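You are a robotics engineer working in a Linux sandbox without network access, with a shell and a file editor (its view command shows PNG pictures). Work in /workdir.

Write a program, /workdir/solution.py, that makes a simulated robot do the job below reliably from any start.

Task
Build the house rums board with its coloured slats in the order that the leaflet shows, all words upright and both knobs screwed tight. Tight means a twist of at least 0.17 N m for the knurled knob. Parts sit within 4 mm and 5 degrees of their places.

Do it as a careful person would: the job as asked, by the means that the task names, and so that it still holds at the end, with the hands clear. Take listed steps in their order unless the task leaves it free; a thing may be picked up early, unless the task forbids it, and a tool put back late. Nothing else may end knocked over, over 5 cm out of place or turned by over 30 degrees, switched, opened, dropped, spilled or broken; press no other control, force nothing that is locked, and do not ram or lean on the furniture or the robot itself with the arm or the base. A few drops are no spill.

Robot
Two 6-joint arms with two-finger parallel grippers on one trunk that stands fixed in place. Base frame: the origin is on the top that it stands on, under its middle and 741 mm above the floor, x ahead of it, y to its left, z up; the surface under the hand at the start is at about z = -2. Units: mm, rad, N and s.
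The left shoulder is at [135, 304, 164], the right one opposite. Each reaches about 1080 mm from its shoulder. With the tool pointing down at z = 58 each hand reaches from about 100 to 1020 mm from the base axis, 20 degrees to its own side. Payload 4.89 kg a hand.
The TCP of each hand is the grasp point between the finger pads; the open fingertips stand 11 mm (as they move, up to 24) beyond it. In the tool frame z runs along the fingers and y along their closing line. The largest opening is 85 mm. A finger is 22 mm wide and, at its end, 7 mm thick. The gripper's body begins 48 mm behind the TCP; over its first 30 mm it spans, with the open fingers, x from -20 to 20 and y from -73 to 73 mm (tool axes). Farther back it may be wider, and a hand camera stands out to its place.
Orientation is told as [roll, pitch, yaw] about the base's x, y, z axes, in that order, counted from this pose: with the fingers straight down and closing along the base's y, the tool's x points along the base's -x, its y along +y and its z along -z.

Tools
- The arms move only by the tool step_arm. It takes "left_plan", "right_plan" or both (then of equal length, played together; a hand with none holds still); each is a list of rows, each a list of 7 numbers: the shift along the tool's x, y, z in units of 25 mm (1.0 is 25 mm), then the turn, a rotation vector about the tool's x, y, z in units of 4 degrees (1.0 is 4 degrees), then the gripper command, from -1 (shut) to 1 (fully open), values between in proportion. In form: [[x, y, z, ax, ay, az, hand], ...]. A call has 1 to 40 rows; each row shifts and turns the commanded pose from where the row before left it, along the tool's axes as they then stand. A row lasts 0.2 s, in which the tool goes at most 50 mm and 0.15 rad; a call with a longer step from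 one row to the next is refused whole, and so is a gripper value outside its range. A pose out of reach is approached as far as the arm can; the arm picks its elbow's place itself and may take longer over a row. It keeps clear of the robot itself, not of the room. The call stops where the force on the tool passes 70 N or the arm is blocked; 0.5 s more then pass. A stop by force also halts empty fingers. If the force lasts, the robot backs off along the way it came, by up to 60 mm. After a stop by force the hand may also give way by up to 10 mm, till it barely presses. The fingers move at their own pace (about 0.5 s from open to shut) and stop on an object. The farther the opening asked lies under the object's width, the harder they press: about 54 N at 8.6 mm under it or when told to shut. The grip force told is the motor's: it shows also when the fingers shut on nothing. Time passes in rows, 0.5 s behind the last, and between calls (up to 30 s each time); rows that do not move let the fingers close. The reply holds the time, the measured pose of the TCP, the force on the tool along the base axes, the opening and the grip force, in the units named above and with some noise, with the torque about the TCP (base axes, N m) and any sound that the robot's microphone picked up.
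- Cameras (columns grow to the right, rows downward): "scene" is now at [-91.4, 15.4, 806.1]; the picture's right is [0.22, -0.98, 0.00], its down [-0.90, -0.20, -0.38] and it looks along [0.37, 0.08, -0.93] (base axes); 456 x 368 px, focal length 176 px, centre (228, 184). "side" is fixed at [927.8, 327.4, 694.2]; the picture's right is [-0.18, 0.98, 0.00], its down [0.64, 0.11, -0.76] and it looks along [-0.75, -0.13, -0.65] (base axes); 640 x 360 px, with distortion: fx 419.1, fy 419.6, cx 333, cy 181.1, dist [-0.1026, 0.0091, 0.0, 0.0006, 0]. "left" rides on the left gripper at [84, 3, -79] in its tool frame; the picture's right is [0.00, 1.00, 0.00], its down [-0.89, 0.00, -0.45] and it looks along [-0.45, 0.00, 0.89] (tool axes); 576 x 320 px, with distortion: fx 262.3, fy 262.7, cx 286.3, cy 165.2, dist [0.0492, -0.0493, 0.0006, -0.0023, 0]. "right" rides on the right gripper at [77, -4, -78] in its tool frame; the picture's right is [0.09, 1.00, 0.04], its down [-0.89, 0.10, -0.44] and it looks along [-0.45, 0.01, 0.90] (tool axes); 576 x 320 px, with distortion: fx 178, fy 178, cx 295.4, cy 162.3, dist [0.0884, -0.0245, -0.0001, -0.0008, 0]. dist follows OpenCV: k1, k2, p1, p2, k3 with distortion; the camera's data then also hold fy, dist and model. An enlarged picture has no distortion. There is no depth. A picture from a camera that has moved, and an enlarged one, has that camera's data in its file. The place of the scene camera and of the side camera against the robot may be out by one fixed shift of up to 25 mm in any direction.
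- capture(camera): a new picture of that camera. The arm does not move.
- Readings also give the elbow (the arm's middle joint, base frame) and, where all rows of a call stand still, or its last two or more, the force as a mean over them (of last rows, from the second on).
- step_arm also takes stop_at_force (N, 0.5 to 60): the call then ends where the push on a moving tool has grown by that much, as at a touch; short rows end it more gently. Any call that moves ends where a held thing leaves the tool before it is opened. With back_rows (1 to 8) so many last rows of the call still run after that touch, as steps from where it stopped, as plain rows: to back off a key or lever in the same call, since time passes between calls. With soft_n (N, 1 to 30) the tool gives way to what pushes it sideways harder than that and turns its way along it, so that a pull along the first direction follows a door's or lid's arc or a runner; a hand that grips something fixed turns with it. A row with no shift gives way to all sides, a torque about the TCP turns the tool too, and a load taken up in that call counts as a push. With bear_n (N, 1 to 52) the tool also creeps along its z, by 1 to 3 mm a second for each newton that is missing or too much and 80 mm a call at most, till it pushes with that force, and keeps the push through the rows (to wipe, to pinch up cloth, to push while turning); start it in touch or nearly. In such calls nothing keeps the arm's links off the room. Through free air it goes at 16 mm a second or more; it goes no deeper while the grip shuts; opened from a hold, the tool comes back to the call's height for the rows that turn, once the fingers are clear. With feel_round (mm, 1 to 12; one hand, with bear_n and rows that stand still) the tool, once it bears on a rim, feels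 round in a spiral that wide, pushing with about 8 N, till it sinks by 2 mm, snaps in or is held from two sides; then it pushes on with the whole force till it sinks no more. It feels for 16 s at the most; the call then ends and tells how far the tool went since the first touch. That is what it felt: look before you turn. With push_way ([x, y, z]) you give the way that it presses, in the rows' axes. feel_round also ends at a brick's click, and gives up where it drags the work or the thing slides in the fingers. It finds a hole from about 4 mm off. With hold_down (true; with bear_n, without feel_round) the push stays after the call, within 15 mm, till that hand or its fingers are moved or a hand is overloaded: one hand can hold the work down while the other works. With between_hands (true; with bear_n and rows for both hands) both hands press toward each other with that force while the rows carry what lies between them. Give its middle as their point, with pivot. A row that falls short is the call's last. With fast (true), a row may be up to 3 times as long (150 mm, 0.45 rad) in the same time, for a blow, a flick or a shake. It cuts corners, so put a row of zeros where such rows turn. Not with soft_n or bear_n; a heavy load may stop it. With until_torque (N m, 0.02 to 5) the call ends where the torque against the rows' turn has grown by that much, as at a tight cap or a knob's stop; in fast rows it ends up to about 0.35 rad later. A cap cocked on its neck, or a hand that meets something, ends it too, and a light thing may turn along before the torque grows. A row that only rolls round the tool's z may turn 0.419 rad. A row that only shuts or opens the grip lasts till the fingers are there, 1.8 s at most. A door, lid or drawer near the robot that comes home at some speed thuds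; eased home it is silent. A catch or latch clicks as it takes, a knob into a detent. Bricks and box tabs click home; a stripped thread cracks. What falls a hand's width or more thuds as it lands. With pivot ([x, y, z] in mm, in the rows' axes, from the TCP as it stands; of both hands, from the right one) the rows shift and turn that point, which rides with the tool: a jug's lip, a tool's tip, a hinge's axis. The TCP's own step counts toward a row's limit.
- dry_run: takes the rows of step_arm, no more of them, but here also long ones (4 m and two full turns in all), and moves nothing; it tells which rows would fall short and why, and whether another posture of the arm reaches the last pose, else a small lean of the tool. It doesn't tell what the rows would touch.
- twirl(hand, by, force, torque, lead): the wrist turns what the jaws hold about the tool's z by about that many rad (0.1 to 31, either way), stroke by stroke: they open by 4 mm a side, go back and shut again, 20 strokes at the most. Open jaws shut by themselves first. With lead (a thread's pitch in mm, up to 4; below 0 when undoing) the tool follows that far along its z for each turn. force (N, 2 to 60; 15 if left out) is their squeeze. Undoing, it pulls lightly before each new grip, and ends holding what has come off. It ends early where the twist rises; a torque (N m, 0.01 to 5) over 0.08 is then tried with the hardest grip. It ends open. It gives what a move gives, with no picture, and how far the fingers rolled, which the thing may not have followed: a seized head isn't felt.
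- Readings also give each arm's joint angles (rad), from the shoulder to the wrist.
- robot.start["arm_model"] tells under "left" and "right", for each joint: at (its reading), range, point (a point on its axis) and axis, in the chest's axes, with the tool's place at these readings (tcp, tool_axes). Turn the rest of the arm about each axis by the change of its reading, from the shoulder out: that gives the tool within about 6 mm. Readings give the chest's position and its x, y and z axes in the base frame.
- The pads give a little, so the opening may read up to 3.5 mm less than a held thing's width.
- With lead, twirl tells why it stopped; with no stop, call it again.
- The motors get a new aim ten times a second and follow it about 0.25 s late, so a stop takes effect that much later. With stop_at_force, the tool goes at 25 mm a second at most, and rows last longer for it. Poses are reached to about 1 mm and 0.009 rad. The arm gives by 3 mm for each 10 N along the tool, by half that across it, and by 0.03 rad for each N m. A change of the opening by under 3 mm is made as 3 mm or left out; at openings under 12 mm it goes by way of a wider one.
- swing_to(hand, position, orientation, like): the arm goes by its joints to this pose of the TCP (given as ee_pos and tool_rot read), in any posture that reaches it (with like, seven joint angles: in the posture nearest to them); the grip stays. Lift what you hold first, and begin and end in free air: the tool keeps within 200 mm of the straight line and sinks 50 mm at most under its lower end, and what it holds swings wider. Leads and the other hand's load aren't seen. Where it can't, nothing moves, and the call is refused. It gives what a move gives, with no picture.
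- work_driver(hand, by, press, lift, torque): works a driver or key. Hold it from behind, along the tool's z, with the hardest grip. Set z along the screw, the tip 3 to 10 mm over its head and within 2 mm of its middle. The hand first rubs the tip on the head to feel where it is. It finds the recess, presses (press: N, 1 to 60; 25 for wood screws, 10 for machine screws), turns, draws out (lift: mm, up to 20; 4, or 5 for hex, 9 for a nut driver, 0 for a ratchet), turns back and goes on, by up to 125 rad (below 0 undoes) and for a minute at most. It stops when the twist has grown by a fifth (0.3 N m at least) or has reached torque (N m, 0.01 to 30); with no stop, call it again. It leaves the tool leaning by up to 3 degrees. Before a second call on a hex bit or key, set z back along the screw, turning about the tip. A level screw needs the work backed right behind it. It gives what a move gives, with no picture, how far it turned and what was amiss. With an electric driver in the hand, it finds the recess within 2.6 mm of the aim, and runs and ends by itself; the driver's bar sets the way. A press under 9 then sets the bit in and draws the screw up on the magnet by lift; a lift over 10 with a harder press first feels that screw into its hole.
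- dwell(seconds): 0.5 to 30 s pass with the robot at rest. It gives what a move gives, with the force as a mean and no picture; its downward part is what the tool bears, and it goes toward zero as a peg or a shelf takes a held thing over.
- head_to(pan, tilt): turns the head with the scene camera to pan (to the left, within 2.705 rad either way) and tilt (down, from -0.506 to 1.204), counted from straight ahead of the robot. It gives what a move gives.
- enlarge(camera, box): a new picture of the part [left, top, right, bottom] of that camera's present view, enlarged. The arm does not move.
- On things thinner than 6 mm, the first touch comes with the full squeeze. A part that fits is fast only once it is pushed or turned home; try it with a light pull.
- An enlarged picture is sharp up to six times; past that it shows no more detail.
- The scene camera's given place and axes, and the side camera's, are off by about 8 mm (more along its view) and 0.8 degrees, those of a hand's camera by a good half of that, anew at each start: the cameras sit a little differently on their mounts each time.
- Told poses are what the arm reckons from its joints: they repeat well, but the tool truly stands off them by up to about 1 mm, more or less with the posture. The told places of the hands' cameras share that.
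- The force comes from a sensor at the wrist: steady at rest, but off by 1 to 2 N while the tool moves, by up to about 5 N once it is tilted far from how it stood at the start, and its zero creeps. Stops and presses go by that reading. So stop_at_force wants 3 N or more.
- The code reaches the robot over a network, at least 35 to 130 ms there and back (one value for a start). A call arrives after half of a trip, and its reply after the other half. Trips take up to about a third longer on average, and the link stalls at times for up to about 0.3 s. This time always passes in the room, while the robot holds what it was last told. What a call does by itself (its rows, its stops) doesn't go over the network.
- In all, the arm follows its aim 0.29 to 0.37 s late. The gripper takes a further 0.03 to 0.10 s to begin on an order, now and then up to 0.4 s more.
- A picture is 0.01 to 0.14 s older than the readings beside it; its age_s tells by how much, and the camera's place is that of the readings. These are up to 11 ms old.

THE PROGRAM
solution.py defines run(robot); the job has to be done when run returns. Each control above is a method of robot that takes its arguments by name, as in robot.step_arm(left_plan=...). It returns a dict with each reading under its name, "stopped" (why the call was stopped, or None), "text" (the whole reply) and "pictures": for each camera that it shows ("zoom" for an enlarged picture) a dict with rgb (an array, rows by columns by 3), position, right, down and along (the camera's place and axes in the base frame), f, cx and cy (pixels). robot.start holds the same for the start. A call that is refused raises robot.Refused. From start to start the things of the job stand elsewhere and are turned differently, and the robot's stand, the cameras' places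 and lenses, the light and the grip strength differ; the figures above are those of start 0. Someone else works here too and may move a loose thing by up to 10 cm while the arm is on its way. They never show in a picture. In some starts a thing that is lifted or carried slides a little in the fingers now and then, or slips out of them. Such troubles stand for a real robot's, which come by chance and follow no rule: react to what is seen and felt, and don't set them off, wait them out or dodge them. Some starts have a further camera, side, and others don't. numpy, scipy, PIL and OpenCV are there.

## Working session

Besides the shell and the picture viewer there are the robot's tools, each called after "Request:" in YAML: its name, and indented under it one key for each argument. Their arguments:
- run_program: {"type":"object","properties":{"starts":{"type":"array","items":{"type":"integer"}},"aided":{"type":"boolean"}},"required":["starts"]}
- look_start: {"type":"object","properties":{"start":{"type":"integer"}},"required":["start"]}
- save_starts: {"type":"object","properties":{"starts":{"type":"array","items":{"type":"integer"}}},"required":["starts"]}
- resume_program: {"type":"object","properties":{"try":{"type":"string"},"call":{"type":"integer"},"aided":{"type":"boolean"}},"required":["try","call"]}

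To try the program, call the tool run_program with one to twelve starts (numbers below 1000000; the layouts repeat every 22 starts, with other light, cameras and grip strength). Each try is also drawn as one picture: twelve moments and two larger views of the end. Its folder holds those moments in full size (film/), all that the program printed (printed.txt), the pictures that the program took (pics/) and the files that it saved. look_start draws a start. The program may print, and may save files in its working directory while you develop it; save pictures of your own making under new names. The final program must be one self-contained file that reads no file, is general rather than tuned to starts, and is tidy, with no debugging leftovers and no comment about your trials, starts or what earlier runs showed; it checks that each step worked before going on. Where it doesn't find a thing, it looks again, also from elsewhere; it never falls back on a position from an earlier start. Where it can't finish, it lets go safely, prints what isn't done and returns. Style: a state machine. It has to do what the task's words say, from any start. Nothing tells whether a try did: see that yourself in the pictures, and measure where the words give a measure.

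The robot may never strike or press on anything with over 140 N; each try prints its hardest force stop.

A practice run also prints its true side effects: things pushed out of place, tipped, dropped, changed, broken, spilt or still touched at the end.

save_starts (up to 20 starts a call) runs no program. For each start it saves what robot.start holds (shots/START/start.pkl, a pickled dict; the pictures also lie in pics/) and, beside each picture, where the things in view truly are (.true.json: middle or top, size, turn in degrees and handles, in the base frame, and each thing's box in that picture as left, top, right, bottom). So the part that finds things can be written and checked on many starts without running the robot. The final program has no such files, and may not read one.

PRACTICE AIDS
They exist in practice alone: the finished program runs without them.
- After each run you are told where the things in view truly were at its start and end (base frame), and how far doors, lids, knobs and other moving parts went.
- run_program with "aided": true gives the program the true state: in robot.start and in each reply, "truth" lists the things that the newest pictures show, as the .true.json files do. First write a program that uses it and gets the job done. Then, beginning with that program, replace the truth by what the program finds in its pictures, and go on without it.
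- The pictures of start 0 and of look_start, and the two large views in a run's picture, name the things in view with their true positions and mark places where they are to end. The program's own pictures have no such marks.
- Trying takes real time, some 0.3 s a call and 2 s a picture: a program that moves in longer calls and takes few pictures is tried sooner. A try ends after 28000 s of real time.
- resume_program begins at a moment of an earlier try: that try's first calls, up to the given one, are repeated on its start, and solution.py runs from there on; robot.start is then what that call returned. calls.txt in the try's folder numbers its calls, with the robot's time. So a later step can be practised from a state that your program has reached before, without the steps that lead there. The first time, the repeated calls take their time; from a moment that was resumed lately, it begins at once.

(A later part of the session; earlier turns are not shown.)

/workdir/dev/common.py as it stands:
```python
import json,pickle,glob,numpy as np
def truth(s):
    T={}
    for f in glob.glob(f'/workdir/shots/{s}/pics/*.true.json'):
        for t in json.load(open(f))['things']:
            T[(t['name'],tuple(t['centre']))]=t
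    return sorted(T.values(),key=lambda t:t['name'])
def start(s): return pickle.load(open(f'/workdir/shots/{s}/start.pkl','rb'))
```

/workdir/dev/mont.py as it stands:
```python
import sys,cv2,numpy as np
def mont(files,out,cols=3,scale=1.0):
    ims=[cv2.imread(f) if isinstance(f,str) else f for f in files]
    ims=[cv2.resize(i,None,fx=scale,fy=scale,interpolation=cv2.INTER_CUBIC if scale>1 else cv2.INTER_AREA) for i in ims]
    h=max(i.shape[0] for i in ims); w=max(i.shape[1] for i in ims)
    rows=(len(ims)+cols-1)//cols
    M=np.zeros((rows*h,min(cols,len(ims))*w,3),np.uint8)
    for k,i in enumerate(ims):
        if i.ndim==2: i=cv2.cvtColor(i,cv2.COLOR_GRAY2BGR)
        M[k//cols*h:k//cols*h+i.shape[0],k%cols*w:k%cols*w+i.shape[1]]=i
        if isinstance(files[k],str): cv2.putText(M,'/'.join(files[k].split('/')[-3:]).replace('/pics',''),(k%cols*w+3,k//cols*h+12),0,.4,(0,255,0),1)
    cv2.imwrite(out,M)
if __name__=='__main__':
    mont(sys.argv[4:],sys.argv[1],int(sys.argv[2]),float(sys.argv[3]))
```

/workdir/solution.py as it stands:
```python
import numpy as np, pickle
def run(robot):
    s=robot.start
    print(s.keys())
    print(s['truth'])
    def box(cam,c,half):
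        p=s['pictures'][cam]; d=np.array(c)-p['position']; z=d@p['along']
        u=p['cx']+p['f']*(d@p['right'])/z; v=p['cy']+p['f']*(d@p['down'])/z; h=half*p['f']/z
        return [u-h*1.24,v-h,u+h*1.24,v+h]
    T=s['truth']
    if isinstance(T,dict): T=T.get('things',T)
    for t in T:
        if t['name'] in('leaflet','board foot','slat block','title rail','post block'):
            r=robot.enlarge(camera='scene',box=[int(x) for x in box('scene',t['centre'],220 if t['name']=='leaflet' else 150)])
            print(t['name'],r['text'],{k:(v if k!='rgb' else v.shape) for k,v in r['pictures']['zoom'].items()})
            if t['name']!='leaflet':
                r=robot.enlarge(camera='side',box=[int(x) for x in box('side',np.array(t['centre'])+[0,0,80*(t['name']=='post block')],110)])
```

View /workdir/dev/m.png

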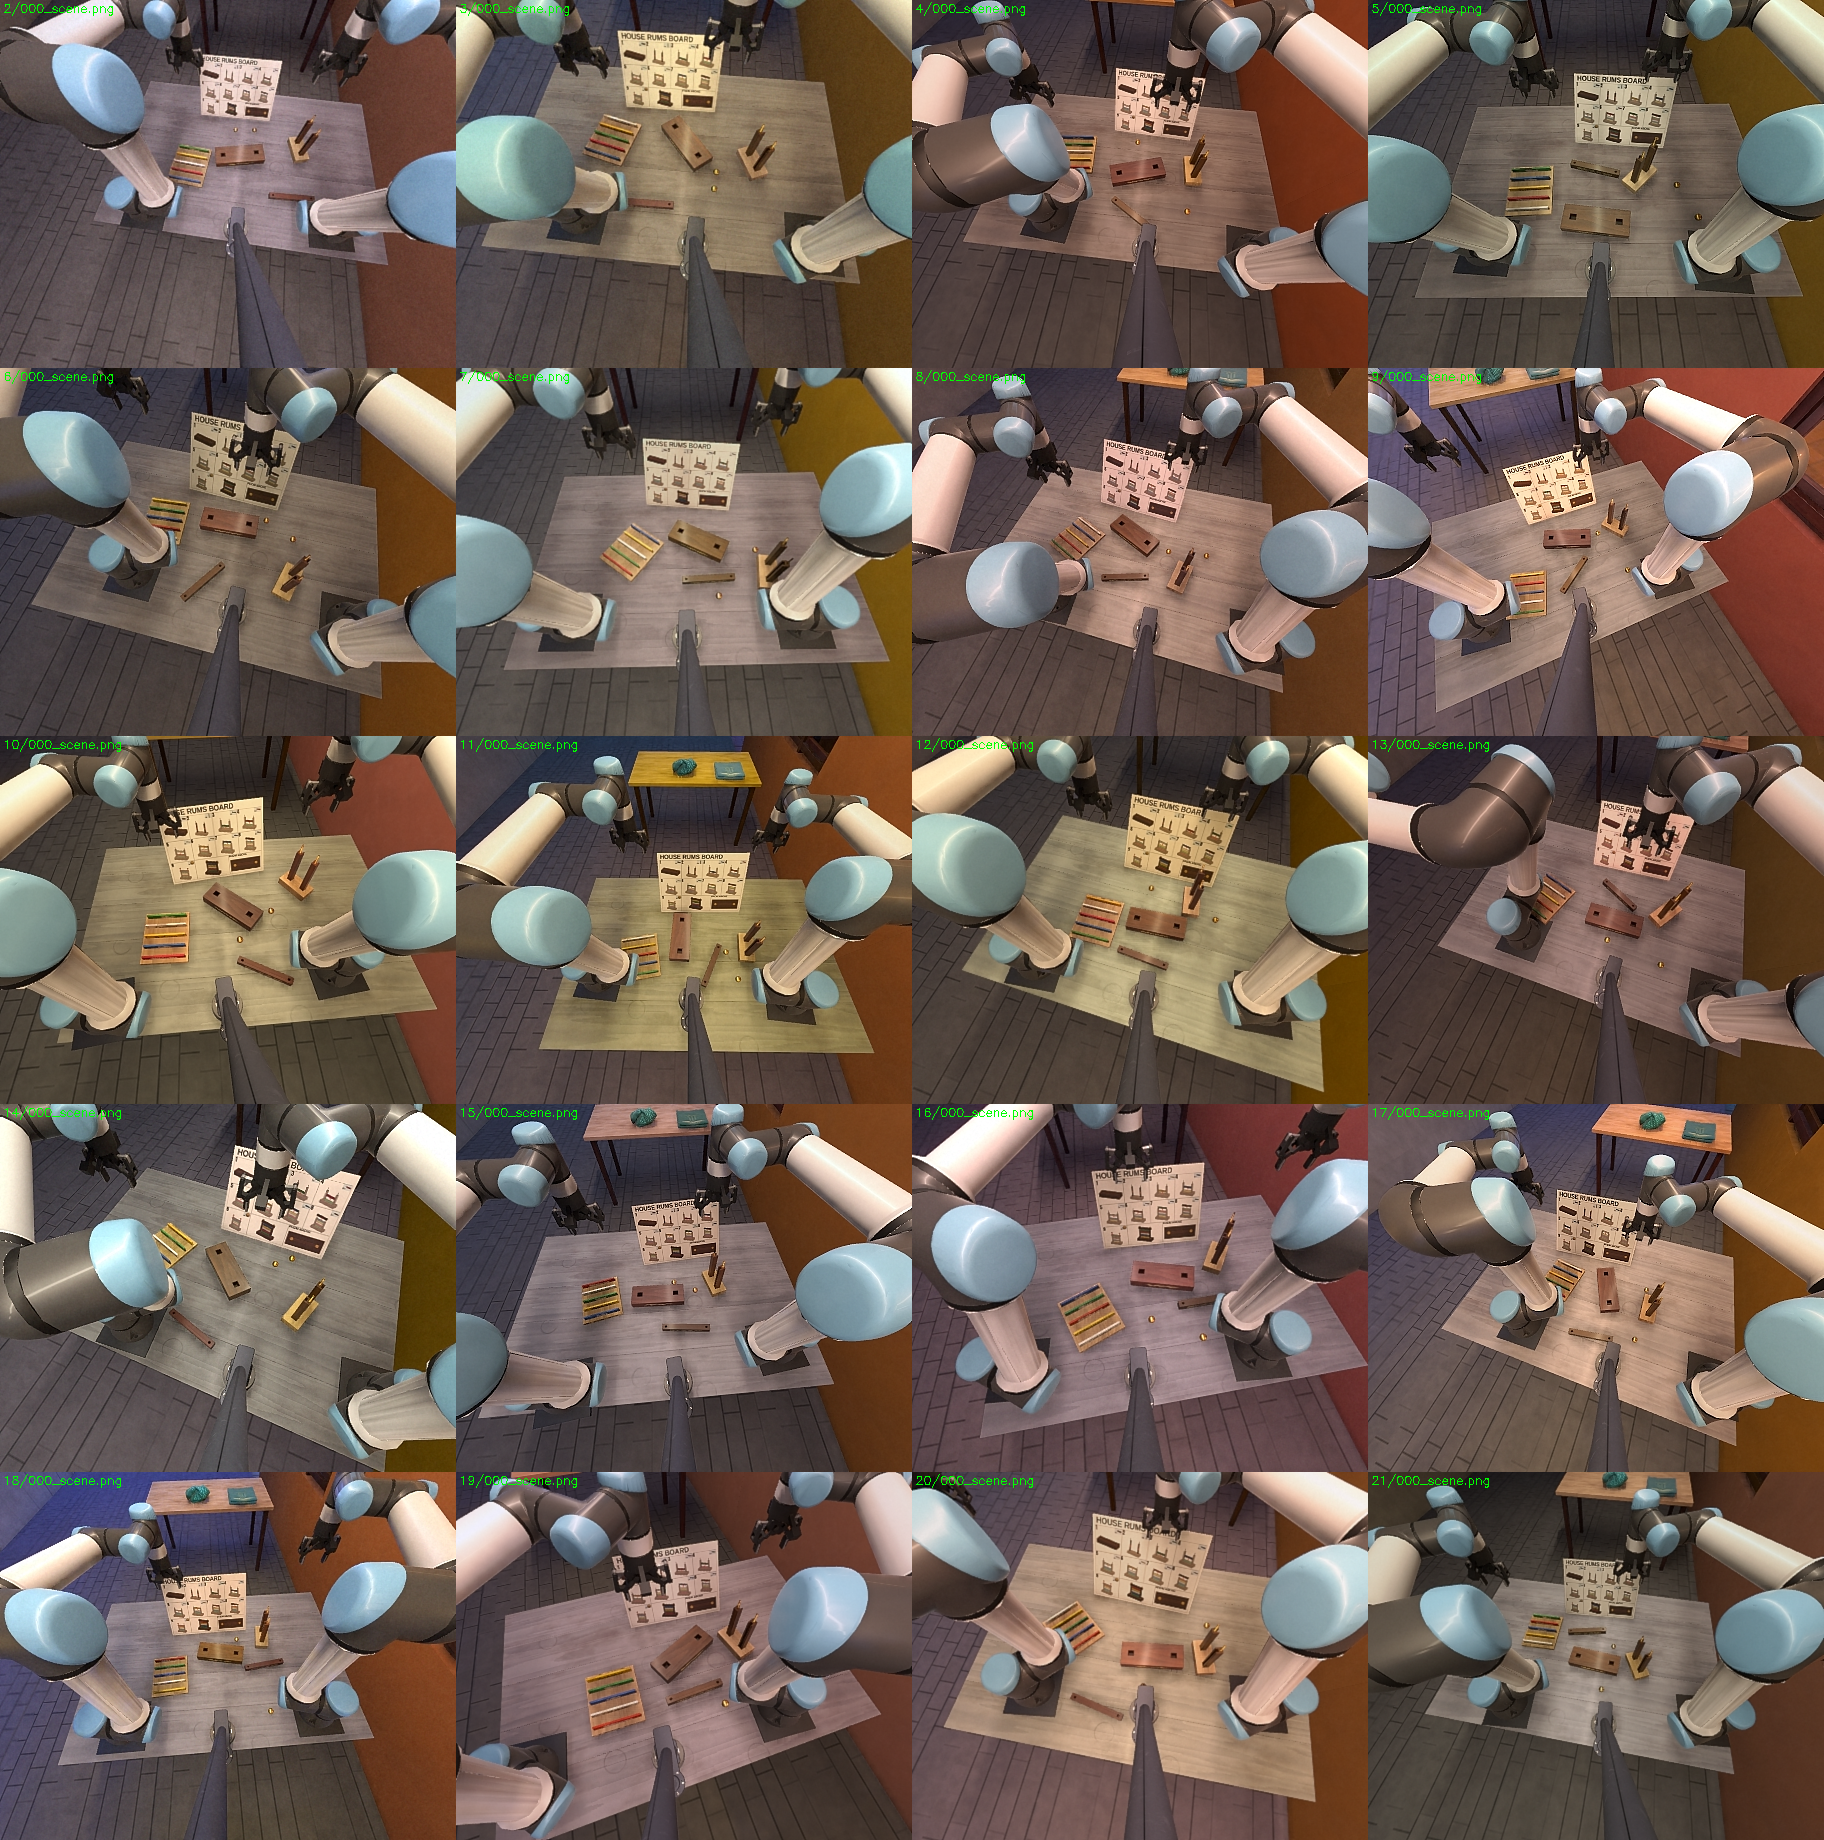

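```bash
cd /workdir; cat > dev/base0.py <<'E'
import numpy as np, pickle, time
from scipy.spatial.transform import Rotation as Rot
R0=np.diag([-1.,1,-1])
def down(yaw,pitch=0,roll=0): return Rot.from_euler('xyz',[roll,pitch,yaw]).as_matrix()@R0
class B:
    def __init__(s,robot):
        s.r=robot; s.last=dict(robot.start); s.g={h:(s.last[h+'_width']/42.5-1 if s.last[h+'_gripper_force']<5 else -1) for h in('left','right')}
        s.g={h:float(np.clip(v,-1,1)) for h,v in s.g.items()}
        s.T=robot.start.get('truth'); s.pics=dict(robot.start.get('pictures',{}))
    def pose(s,h): return np.array(s.last[h+'_ee_pos']),Rot.from_euler('xyz',s.last[h+'_tool_rot']).as_matrix()@R0
    def note(s,r,h,tag=''):
        s.last.update(r)
        print(tag,'t',r['time'],h,r[h+'_ee_pos'],r[h+'_tool_rot'],'F',r[h+'_force'],'M',r[h+'_moment'],'w',r[h+'_width'],r[h+'_gripper_force'],r['stopped'],[l for l in r['text'].split('\n') if not l.startswith(('left','right','time','chest','head'))])
        return r
    def go(s,h,p=None,R=None,w=None,step=40,tag='',still=0,**kw):
        p0,Ra=s.pose(h)
        p=p0 if p is None else np.array(p,float); R=Ra if R is None else R
        if w is not None: s.g[h]=w/42.5-1
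        rv=Rot.from_matrix(Ra.T@R).as_rotvec()
        n=int(max(1,np.ceil(np.linalg.norm(p-p0)/step),np.ceil(np.linalg.norm(rv)/.14)))
        rows=[]; Rc=Ra
        for i in range(n):
            rows.append([*(Rc.T@(p-p0)/n/25),*(np.degrees(rv/n)/4),s.g[h]]); Rc=Rc@Rot.from_rotvec(rv/n).as_matrix()
        rows+=[[0]*6+[s.g[h]]]*still
        return s.note(s.r.step_arm(**{h+'_plan':[[float(x) for x in r] for r in rows]},**kw),h,tag+' goal %s'%p.round(1))
    def grip(s,h,w,n=1,**kw):
        s.g[h]=w/42.5-1
        return s.note(s.r.step_arm(**{h+'_plan':[[0]*6+[s.g[h]]]*n},**kw),h,'grip')
    def cap(s,c):
        r=s.r.capture(camera=c); s.pics[c]=r['pictures'][c]; s.tr=r.get('truth'); return r['pictures'][c]
    def zoom(s,cam,c,half):
        p=s.pics[cam]; d=np.array(c)-p['position']; z=d@p['along']; H,W=p['rgb'].shape[:2]
        u=p['cx']+p['f']*(d@p['right'])/z; v=p['cy']+p['f']*(d@p['down'])/z; h=min(H/2,half*p['f']/z); w=h*W/H
        u=np.clip(u,w,W-w); v=np.clip(v,h,H-h)
        r=s.r.enlarge(camera=cam,box=[float(x) for x in(u-w,v-h,u+w,v+h)]); print('zoom',cam,[round(float(x),2) for x in(u-w,v-h,u+w,v+h)],r['text'],[r['pictures']['zoom'][k] for k in('f','cx','cy')],[p[k] for k in('f','cx','cy')]); return r['pictures']['zoom']
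    def th(s,n): return [t for t in s.T if n in t['name']]
E
cat dev/base0.py - > solution.py <<'E'
def run(robot):
    b=B(robot); t0=time.time()
    r=b.go('right',[350,-120,330],down(np.pi/2))
    print(r.keys(), r['text'], r['pictures'].keys(),time.time()-t0)
    b.cap('side'); b.zoom('side',[350,-150,400],130)
    # left camera looks at right hand
    b.go('left',[450,300,400],down(0))
    b.go('right',[400,-80,330],down(0),w=7)
    b.go('left',[400,130,400],down(-np.pi/2,-np.radians(63)))
    b.cap('left'); b.zoom('left',[380,-80,400],110)
    b.go('right',[400,-80,330],down(-np.pi/2))
    b.zoom('left',[400,-80,400],110)
    b.grip('right',35)
    b.zoom('left',[400,-80,400],110)
    b.grip('right',85)
    b.zoom('left',[400,-80,400],110)
    c=np.array(b.th('slat block')[0]['centre'])
    b.go('left',c+[-40,0,160],down(0)); b.cap('left'); b.zoom('left',c,100)
    c=np.array(b.th('foot')[0]['centre'])
    b.go('left',[450,450,330],down(0))
    b.go('right',c+[0,0,300],down(0))
    b.go('right',c+[20,0,120],down(0)); b.cap('right'); b.zoom('right',c,70)
    b.go('right',c+[0,0,300],down(0))
    P=b.th('grooved'); c=np.array(P[0]['centre']); c[2]=P[0]['foot_top_z'][1]
    b.go('right',c+[0,0,100],down(0))
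    b.go('right',c+[50,0,50],down(0)); b.cap('right'); b.zoom('right',c-[0,0,30],30)
    b.cap('scene'); L=np.array(b.th('leaflet')[0]['centre']); b.zoom('scene',L,170)
    print(robot.dry_run(right_plan=[[-40,0,0,0,0,0,1]]))
    print(time.time()-t0)
E
```

```text
(no output)
```

Request:
run_program:
  starts: [2]
  aided: true

```text
start 2: the program ran to its end; ended at 35 s after 30 calls; force stops 0; side effects: none; picture: runs/005_start2/film.png
truly, at the start (base frame, mm): board foot middle [364.0, 14.0, 13.0], turned -79.0 degrees; grooved post middle [399.0, -293.0, 111.0], turned 104.0 degrees; grooved post middle [468.0, -276.0, 111.0], turned 102.0 degrees; mint slat middle [374.0, 248.0, 14.0], turned 84.0 degrees; hibiscus slat middle [246.0, 261.0, 14.0], turned 84.0 degrees; coconut slat middle [289.0, 257.0, 14.0], turned 84.0 degrees; banana slat middle [332.0, 253.0, 14.0], turned -96.0 degrees; coffee slat middle [203.0, 265.0, 14.0], turned -96.0 degrees; title rail middle [170.0, -246.0, 7.0], turned -89.0 degrees; knurled knob middle [529.0, 48.0, 2.0], turned -67.0 degrees; knurled knob middle [539.0, -55.0, 2.0], turned 23.0 degrees; leaflet middle [704.0, 57.0, 115.0], turned -91.0 degrees; post block middle [433.0, -285.0, 10.0], turned -76.0 degrees; slat block middle [289.0, 257.0, 0.0], turned -96.0 degrees
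truly, at the end (base frame, mm): board foot middle [364.0, 14.0, 13.0], turned -79.0 degrees; grooved post middle [399.0, -293.0, 111.0], turned 104.0 degrees; grooved post middle [468.0, -276.0, 111.0], turned 102.0 degrees; mint slat middle [374.0, 248.0, 14.0], turned 84.0 degrees; hibiscus slat middle [246.0, 261.0, 14.0], turned 84.0 degrees; coconut slat middle [289.0, 257.0, 14.0], turned 84.0 degrees; banana slat middle [332.0, 253.0, 14.0], turned -96.0 degrees; coffee slat middle [203.0, 265.0, 14.0], turned -96.0 degrees; title rail middle [170.0, -246.0, 7.0], turned -89.0 degrees; knurled knob middle [529.0, 48.0, 2.0], turned -67.0 degrees; knurled knob middle [539.0, -55.0, 2.0], turned 23.0 degrees; post block middle [433.0, -285.0, 10.0], turned -76.0 degrees; slat block middle [289.0, 257.0, 0.0], turned -96.0 degrees
01] w 85.1 0.1 None []
zoom right [202.91, 83.26, 335.56, 156.96] 4.37 times; it has an f, cx and cy of its own [851.0, 311.7, 354.4] [194.6, 274.9, 165.1]
zoom scene [196.15, 60.65, 274.65, 124.0] 5.81 times; it has an f, cx and cy of its own [1008.3, 184.7, 716.4] [173.6, 228.0, 184.0]
{'stopped': None, 'text': 'right hand would fall short: row 1 (row 1: joint 3 at its end (1 is at the shoulder); short by 549.0 mm and 0.0 rad; no clear posture reaches the last pose from here)', 'right hand would fall short': 'row 1 (row 1: joint 3 at its end (1 is at the shoulder); short by 549.0 mm and 0.0 rad; no clear posture reaches the last pose from here)', 'truth': [{'name': 'board foot', 'centre': [364.0, 14.0, 13.0], 'size': [245.0, 94.0, 41.0], 'yaw': -79.0, 'tilt': 0, 'foot_top_z': [-7.0, 34.0]}, {'name': 'grooved post', 'centre': [399.0, -293.0, 111.0], 'size': [23.0, 22.0, 221.0], 'yaw': 104.0, 'tilt': 0, 'foot_top_z': [0.0, 221.0]}, {'name':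 'grooved post', 'centre': [468.0, -276.0, 111.0], 'size': [23.0, 22.0, 221.0], 'yaw': 102.0, 'tilt': 0, 'foot_top_z': [0.0, 221.0]}, {'name': 'mint slat', 'centre': [374.0, 248.0, 14.0], 'size': [157.0, 7.0, 29.0], 'yaw': 84.0, 'tilt': 0, 'foot_top_z': [-1.0, 29.0]}, {'name': 'hibiscus slat', 'centre': [246.0, 261.0, 14.0], 'size': [157.0, 7.0, 29.0], 'yaw': 84.0, 'tilt': 0, 'foot_top_z': [-1.0, 29.0]}, {'name': 'coconut slat', 'centre': [289.0, 257.0, 14.0], 'size': [157.0, 7.0, 29.0], 'yaw': 84.0, 'tilt': 0, 'foot_top_z': [-1.0, 29.0]}, {'name': 'banana slat', 'centre': [332.0, 253.0, 14.0], 'size': [157.0, 7.0, 29.0], 'yaw': -96.0, 'tilt': 0, 'foot_top_z': [-1.0, 29.0]}, {'name': 'coffee slat', 'centre': [203.0, 265.0, 14.0], 'size': [157.0, 7.0, 29.0], 'yaw': -96.0, 'tilt': 0, 'foot_top_z': [-1.0, 29.0]}, {'name': 'title rail', 'centre': [170.0, -246.0, 7.0], 'size': [207.0, 25.0, 29.0], 'yaw': -89.0, 'tilt': 0, 'foot_top_z': [-7.0, 22.0]}, {'name': 'knurled knob', 'centre': [529.0, 48.0, 2.0], 'size': [24.0, 24.0, 19.0], 'yaw': -67.0, 'tilt': 0, 'foot_top_z': [-7.0, 11.0]}, {'name': 'knurled knob', 'centre': [539.0, -55.0, 2.0], 'size': [24.0, 24.0, 19.0], 'yaw': 23.0, 'tilt': 0, 'foot_top_z': [-7.0, 11.0]}, {'name': 'post block', 'centre': [433.0, -285.0, 10.0], 'size': [70.0, 137.0, 35.0], 'yaw': -76.0, 'tilt': 0, 'foot_top_z': [-7.0, 28.0]}, {'name': 'slat block', 'centre': [289.0, 257.0, 0.0], 'size': [176.0, 211.0, 16.0], 'yaw': -96.0, 'tilt': 0, 'foot_top_z': [-7.0, 8.0]}], 'pictures': {}}
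33.349663734436035
```

```bash
cd /workdir; cut -c1-260 runs/005_start2/printed.txt | head -50; python3 dev/mont.py dev/m.png 3 1 $(ls runs/005_start2/pics/*.png | grep -v 000_)
```

```text
 goal [ 350. -120.  330.] t 3.1 right [349.7, -120.0, 330.5] [-0.002, 0.003, 1.571] F [0.3, -0.2, 0.1] M [0.05, 0.04, 0.01] w 85.1 0.0 None []
dict_keys(['stopped', 'text', 'time', 'left_ee_pos', 'left_tool_rot', 'left_force', 'left_moment', 'left_width', 'left_gripper_force', 'left_joint angles', 'left_elbow', 'right_ee_pos', 'right_tool_rot', 'right_force', 'right_moment', 'right_width', 'right_gri
left_ee_pos: [607.3, 272.6, 259.3]
left_tool_rot: [0.0, 0.0, 0.0]
left_force: [0.1, 0.1, 0.2]
left_moment: [-0.01, 0.02, 0.01]
left_width: 85.1
left_gripper_force: 0.2
left_joint angles: [0.024, 0.159, 0.0, 1.623, 1.782, 1.571, 0.024]
left_elbow: [126.9, 410.9, 584.0]
right_ee_pos: [349.7, -120.0, 330.5]
right_tool_rot: [-0.002, 0.003, 1.571]
right_force: [0.3, -0.2, 0.1]
right_moment: [0.05, 0.04, 0.01]
right_width: 85.1
right_gripper_force: 0.0
right_joint angles: [0.478, -0.229, 0.0, 1.813, 1.585, 1.576, -1.093]
right_elbow: [-29.0, -457.8, 577.9]
right joints allow a turn about the tool's z of: [4.014, -1.92]
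chest position: [0.1, 0.1, 164.0]
chest axes: [[1.0, 0.0, 0.0], [0.0, 1.0, 0.0], [0.0, 0.0, 1.0]]
head pan, tilt: [0.112, 1.201] dict_keys([]) 1.9348278045654297
zoom side [27.11, 0.0, 364.07, 189.54] 1.82 times; it has an f, cx and cy of its own [790.0, 536.6, 334.2] [434.9, 309.0, 176.6]
 goal [450. 300. 400.] t 5.3 left [449.6, 300.7, 399.9] [-0.002, -0.003, 0.0] F [0.4, -0.3, 0.3] M [0.06, 0.05, 0.0] w 85.1 0.0 None []
 goal [400. -80. 330.] t 8.4 right [399.9, -79.6, 330.5] [0.002, 0.004, 0.002] F [0.3, 0.2, -0.1] M [-0.03, 0.03, -0.01] w 6.5 0.1 None []
 goal [400. 130. 400.] t 11.9 left [400.7, 129.3, 400.7] [0.0, -1.098, -1.564] F [-6.2, -4.8, 1.7] M [0.57, -0.51, 0.8] w 85.1 0.0 None []
zoom left [147.7, 109.39, 375.7, 236.06] 2.55 times; it has an f, cx and cy of its own [460.3, 309.3, 132.9] [180.3, 270.8, 161.9]
 goal [400. -80. 330.] t 15.2 right [399.9, -79.7, 330.3] [0.004, 0.002, -1.573] F [0.0, 0.3, -0.3] M [-0.03, 0.01, -0.02] w 6.5 0.0 None []
zoom left [158.92, 110.3, 387.41, 237.24] 2.55 times; it has an f, cx and cy of its own [459.4, 282.4, 130.5] [180.3, 270.8, 161.9]
grip t 16.4 right [399.9, -79.7, 330.3] [0.004, 0.002, -1.573] F [0.1, 0.2, -0.1] M [-0.03, 0.02, -0.01] w 35.6 0.0 None []
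zoom left [158.92, 110.3, 387.41, 237.24] 2.55 times; it has an f, cx and cy of its own [459.4, 282.4, 130.5] [180.3, 270.8, 161.9]
grip t 17.9 right [399.9, -79.7, 330.2] [0.004, 0.002, -1.573] F [-0.1, -0.2, -0.2] M [0.04, 0.0, -0.03] w 85.1 0.0 None []
zoom left [158.92, 110.3, 387.41, 237.24] 2.55 times; it has an f, cx and cy of its own [459.4, 282.4, 130.5] [180.3, 270.8, 161.9]
 goal [249. 257. 160.] t 21.5 left [250.1, 258.7, 159.8] [0.003, -0.003, -0.005] F [-0.1, -0.4, 0.8] M [0.06, -0.02, 0.01] w 85.1 0.0 None []
zoom left [150.37, 82.37, 398.01, 219.95] 2.35 times; it has an f, cx and cy of its own [424.6, 280.6, 184.5] [180.3, 270.8, 161.9]
 goal [450. 450. 330.] t 24.2 left [451.0, 449.8, 329.5] [-0.002, -0.002, 0.002] F [0.3, -0.1, 0.0] M [0.01, 0.04, -0.01] w 85.1 0.0 None []
 goal [364.  14. 313.] t 27.4 right [364.4, 14.0, 313.3] [-0.005, 0.002, -0.002] F [0.4, -0.1, 0.5] M [0.01, 0.05, -0.02] w 85.1 0.1 None []
 goal [384.  14. 133.] t 29.1 right [383.4, 14.2, 132.9] [0.002, -0.001, 0.005] F [0.2, -0.1, 0.1] M [0.0, 0.03, 0.01] w 85.1 0.1 None []
zoom right [149.93, 77.03, 387.38, 208.94] 2.45 times; it has an f, cx and cy of its own [476.8, 301.7, 213.1] [194.6, 274.9, 165.1]
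 goal [364.  14. 313.] t 31.0 right [364.1, 14.0, 313.4] [0.005, 0.0, -0.003] F [0.2, 0.2, -0.1] M [0.0, 0.05, -0.02] w 85.1 0.2 None []
 goal [ 399. -293.  321.] t 33.4 right [399.2, -293.0, 321.4] [0.002, 0.0, -0.002] F [0.2, -0.2, 0.0] M [0.01, 0.07, -0.02] w 85.1 0.1 None []
 goal [ 449. -293.  271.] t 34.5 right [449.1, -293.0, 271.0] [-0.004, 0.003, -0.001] F [0.3, 0.0, 0.2] M [0.0, 0.03, -0.01] w 85.1 0.1 None []
zoom right [202.91, 83.26, 335.56, 156.96] 4.37 times; it has an f, cx and cy of its own [851.0, 311.7, 354.4] [194.6, 274.9, 165.1]
zoom scene [196.15, 60.65, 274.65, 124.0] 5.81 times; it has an f, cx and cy of its own [1008.3, 184.7, 716.4] [173.6, 228.0, 184.0]
{'stopped': None, 'text': 'right hand would fall short: row 1 (row 1: joint 3 at its end (1 is at the shoulder); short by 549.0 mm and 0.0 rad; no clear posture reaches the last pose from here)', 'right hand would fall short': 'row 1 (row 1: joint 3 at its end
33.349663734436035
```

View /workdir/dev/m.png

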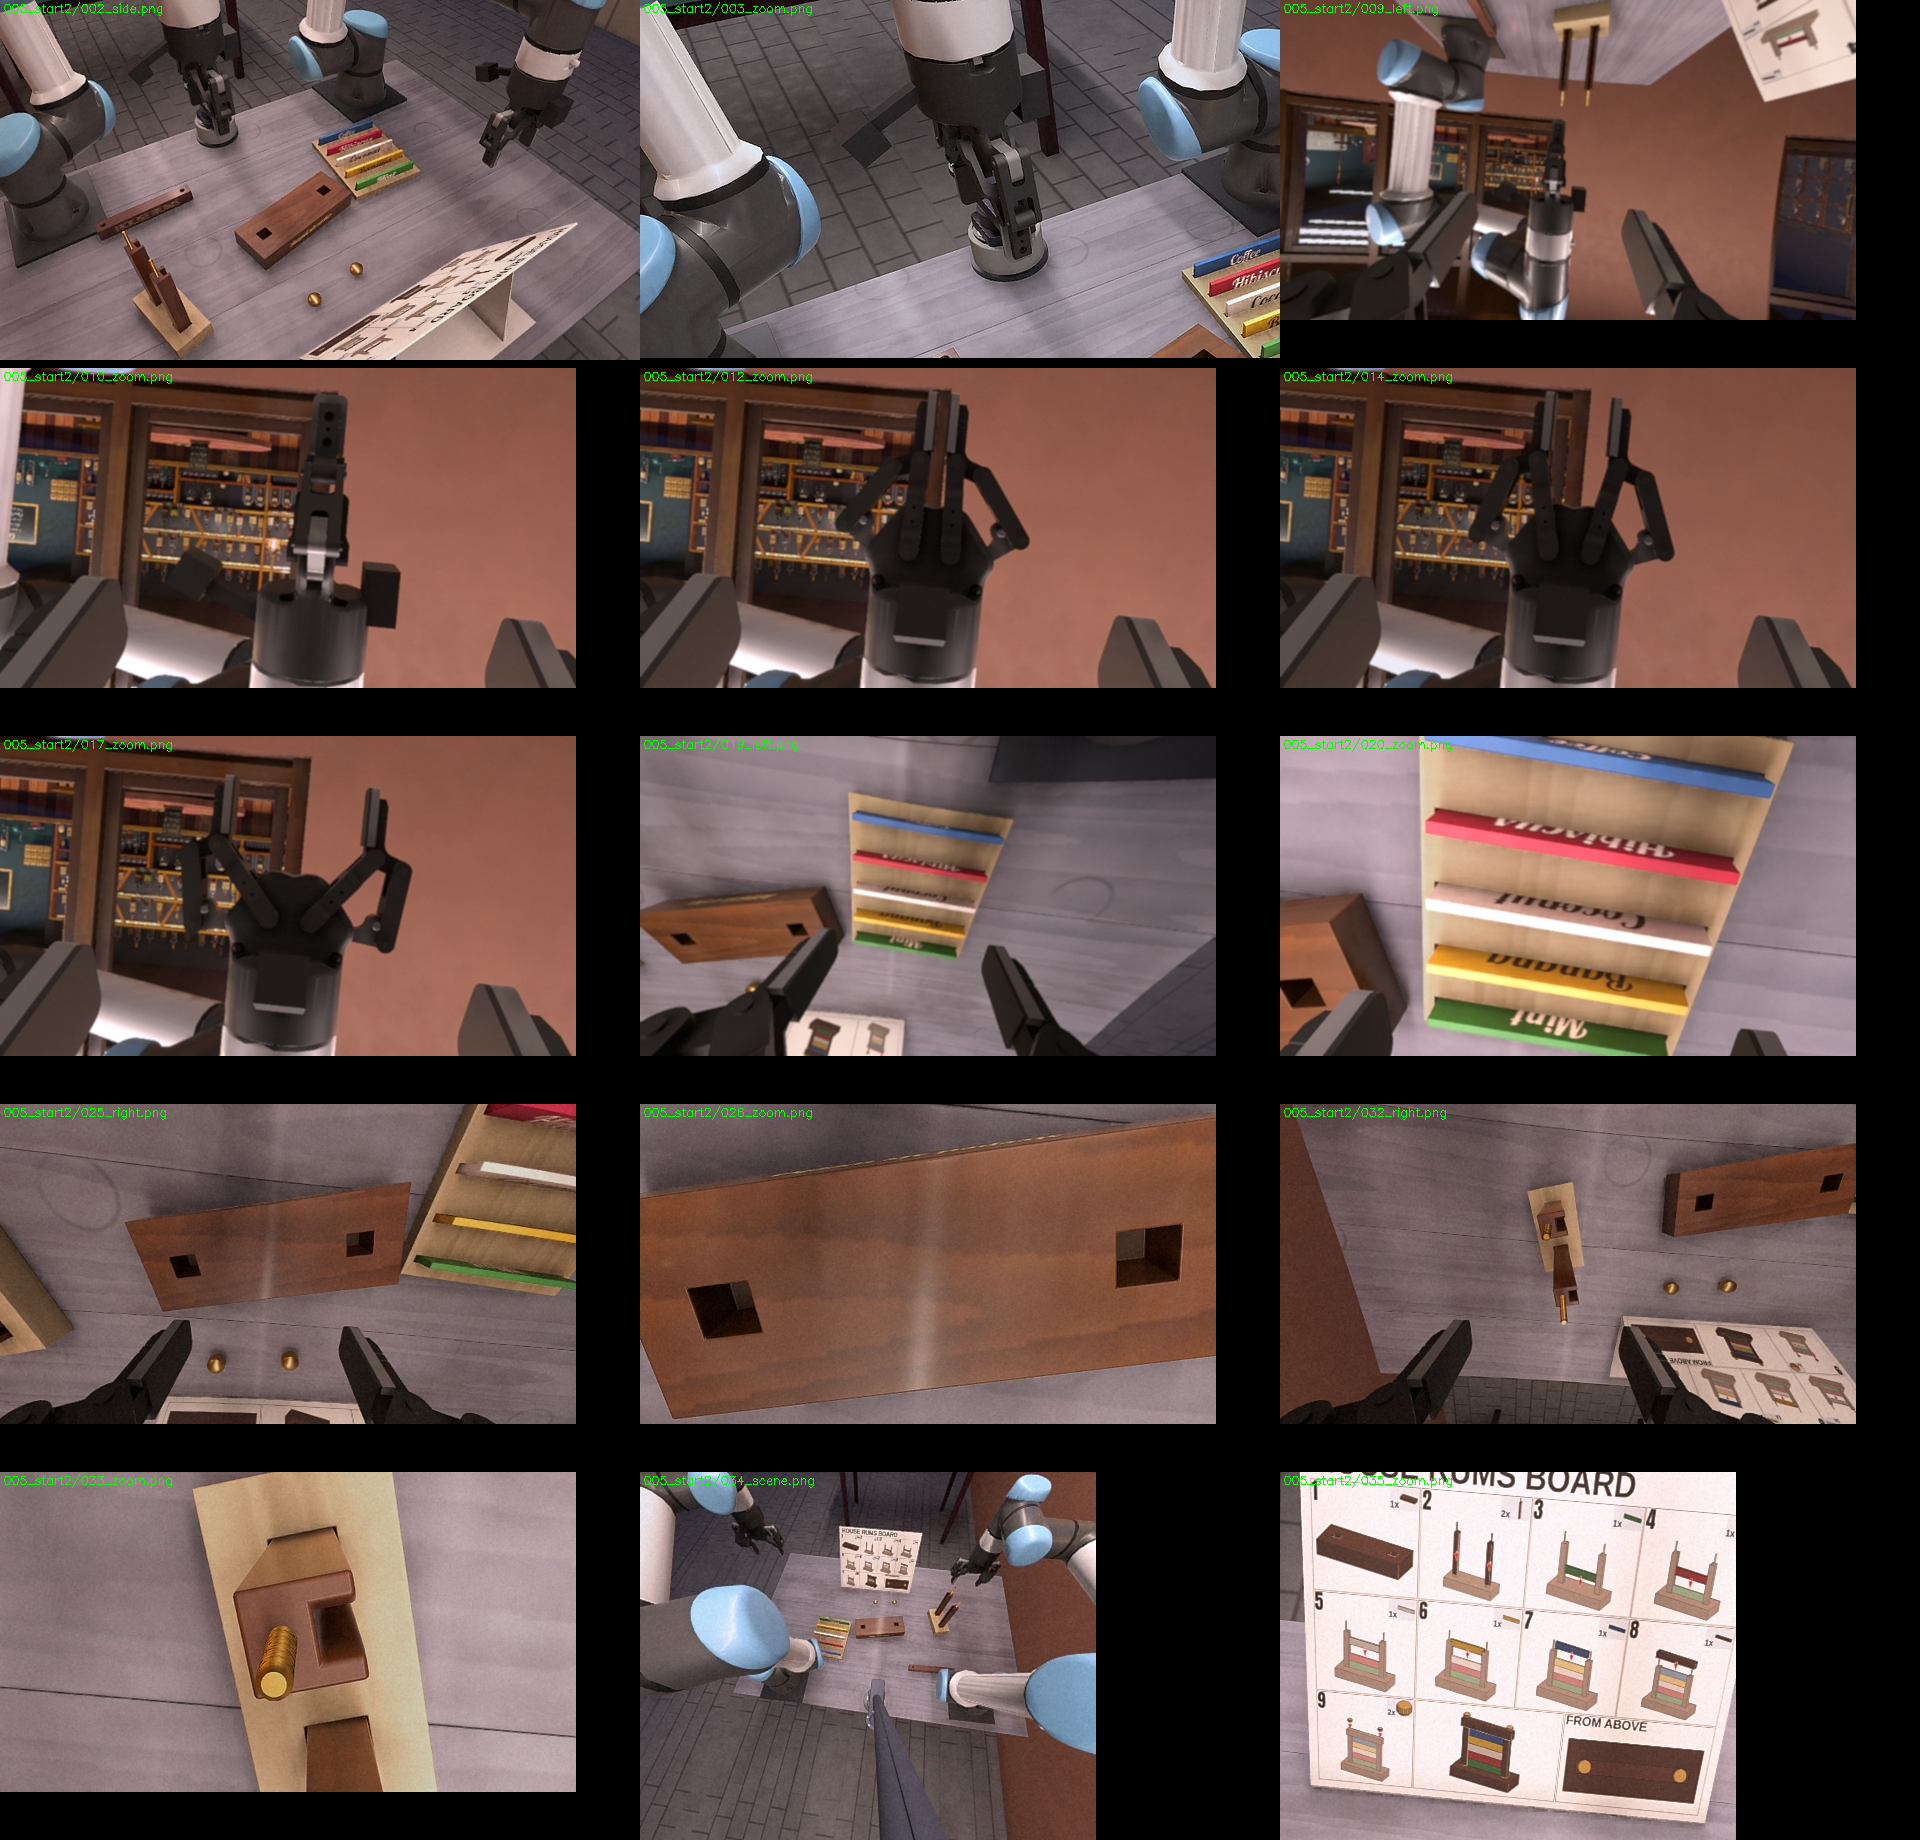

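```bash
cd /workdir; cat >> dev/common.py <<'E'
import cv2
def load(f):
    p=json.load(open(f[:-4]+'.json')); p={k:(np.array(v) if isinstance(v,list) else v) for k,v in p.items()}
    p['rgb']=cv2.imread(f)[:,:,::-1].copy(); return p
def proj(p,X):
    d=np.asarray(X,float)-p['position']; z=d@p['along']; x=d@p['right']/z; y=d@p['down']/z
    if 'dist' in p:
        k1,k2,p1,p2,k3=p['dist']; r=x*x+y*y; g=1+k1*r+k2*r*r+k3*r**3
        x,y=x*g+2*p1*x*y+p2*(r+2*x*x),y*g+p1*(r+2*y*y)+2*p2*x*y
    return np.stack([p['cx']+p['f']*x,p['cy']+p.get('fy',p['f'])*y],-1)
def plane(p,o,u,v,ur,vr,k=4,grid=10,gamma=1):
    a,b=np.meshgrid(np.arange(ur[0],ur[1],1/k),np.arange(vr[0],vr[1],1/k))
    X=np.array(o)+a[...,None]*np.array(u)+b[...,None]*np.array(v)
    m=proj(p,X).astype(np.float32)-.5
    im=cv2.remap(p['rgb'][:,:,::-1].copy(),m[...,0],m[...,1],cv2.INTER_CUBIC)
    im=(255*(im/255)**gamma).astype(np.uint8)
    if grid:
        ov=im.copy()
        for x in range(int(np.ceil(ur[0]/grid))*grid,ur[1],grid):
            c=int((x-ur[0])*k); cv2.line(ov,(c,0),(c,9999),(255,255,0)); cv2.putText(ov,str(x),(c+1,10),0,.35,(0,255,0)); cv2.putText(im,str(x),(c+1,10),0,.35,(0,255,0))
        for x in range(int(np.ceil(vr[0]/grid))*grid,vr[1],grid):
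            c=int((x-vr[0])*k); cv2.line(ov,(0,c),(9999,c),(255,255,0)); cv2.putText(ov,str(x),(1,c-1),0,.35,(0,255,0)); cv2.putText(im,str(x),(1,c-1),0,.35,(0,255,0))
        im=cv2.addWeighted(im,.75,ov,.25,0)
    return im
E
cd dev; python3 -c "
from common import *; from mont import mont
D='../runs/005_start2/pics/'
a=plane(load(D+'010_zoom.png'),[400,-80,330.5],[-1,0,0],[0,0,-1],(-80,120),(-170,30),gamma=.5)
b=plane(load(D+'012_zoom.png'),[400,-75,330.5],[-1,0,0],[0,0,-1],(-100,100),(-170,30),gamma=.5)
t=np.radians(-79);u=np.array([np.cos(t),np.sin(t),0]);v=np.array([u[1],-u[0],0])
c=plane(load(D+'026_zoom.png'),[364,14,34],u,v,(-100,100),(-55,55))
t=np.radians(104);u=np.array([np.cos(t),np.sin(t),0]);v=np.array([u[1],-u[0],0])
d=plane(load(D+'033_zoom.png'),[399,-293,183],u,v,(-30,30),(-25,20),k=10,grid=5)
mont([a,b,c,d],'m.png',2)
im=cv2.imread('m.png');cv2.imwrite('m.png',im[:1250])
"
```

```text
(no output)
```

View /workdir/dev/m.png

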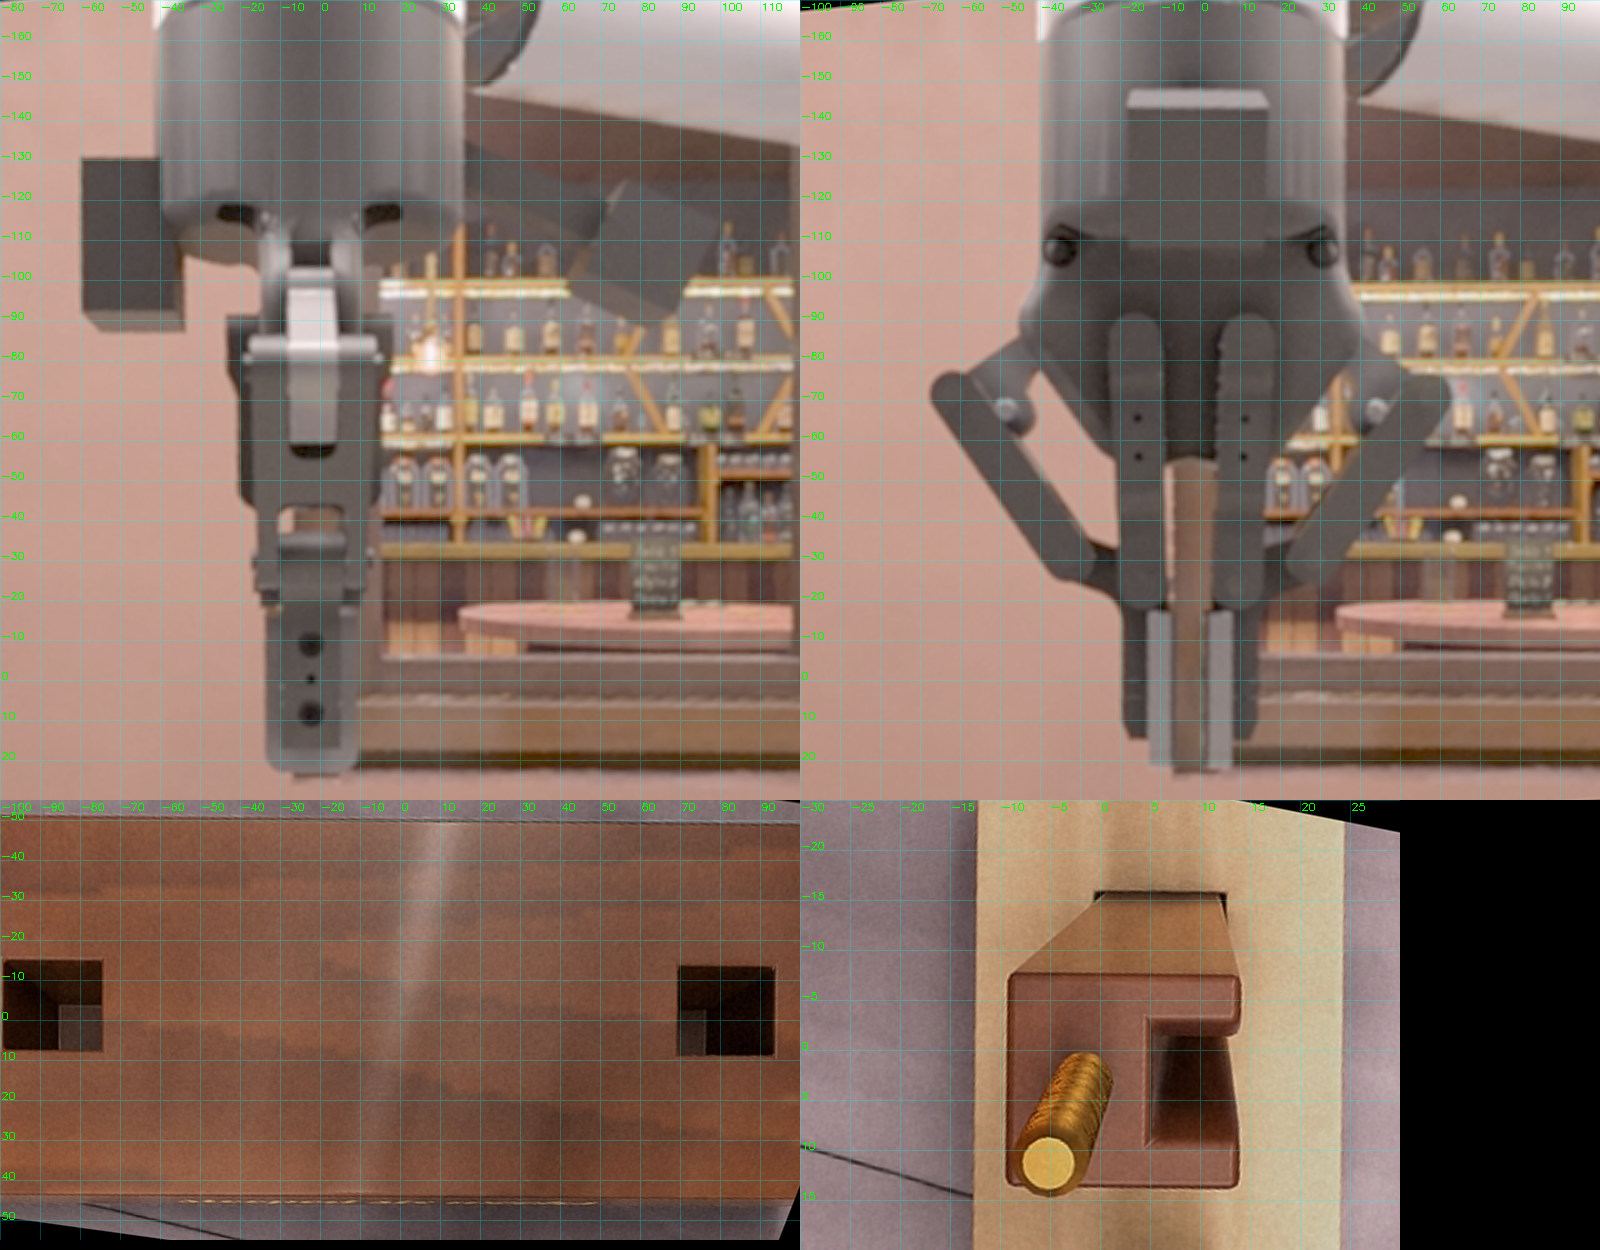

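```bash
cd /workdir; sed -i "s/; print('zoom',cam,.*; return r\['pictures'\]\['zoom'\]/; return r['pictures']['zoom']/" dev/base0.py; cat dev/base0.py - > solution.py <<'E'
def U(d): d=np.radians(d); return np.array([np.cos(d),np.sin(d),0])
Z=np.array([0,0,1.])
def run(robot):
    b=B(robot); h='right'
    b.go('left',[450,450,330],down(0))
    F=b.th('foot')[0]; fc=np.array(F['centre']); fc[2]=34
    for i,P in enumerate(b.th('grooved')):
        c=np.array(P['centre']); c[2]=221-43
        R=down(np.radians(P['yaw']))   # camera on the back side of the post
        b.go(h,c+Z*100,R,w=45); b.go(h,c,R,step=25); b.go(h,c,R); b.cap(h)
        b.grip(h,0); b.cap(h)
        b.go(h,c+Z*40,R,stop_at_force=30); b.go(h,c+Z*100,R); b.cap(h)
        sg=1 if i==0 else -1
        s=fc+sg*84*U(F['yaw']-.3); R=down(np.radians(F['yaw']+180*(i==0)))
        s[2]=34+178
        if i==1: b.go(h,c+Z*260); b.go(h,s+Z*230,down(0.2))
        b.go(h,s+Z*(60 if i==0 else 230),R); b.go(h,s+Z*10,R); b.go(h,s+Z*10,R); b.cap(h); b.zoom(h,s-Z*178,40)
        b.go(h,s-Z*40,R,stop_at_force=4,step=3,tag='touch')
        b.zoom(h,s-Z*178,40)
        b.grip(h,0,n=3,bear_n=15,feel_round=3)
        b.go(h,b.pose(h)[0]-Z*10,stop_at_force=25,step=3,tag='push')
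        b.grip(h,45); b.go(h,b.pose(h)[0]+Z*100); b.cap(h)
    b.cap('side'); b.zoom('side',fc+Z*80,120)
    for t in b.tr:
        if 'post' in t['name'] or 'foot' in t['name']: print(t)
E
```

```text
(no output)
```

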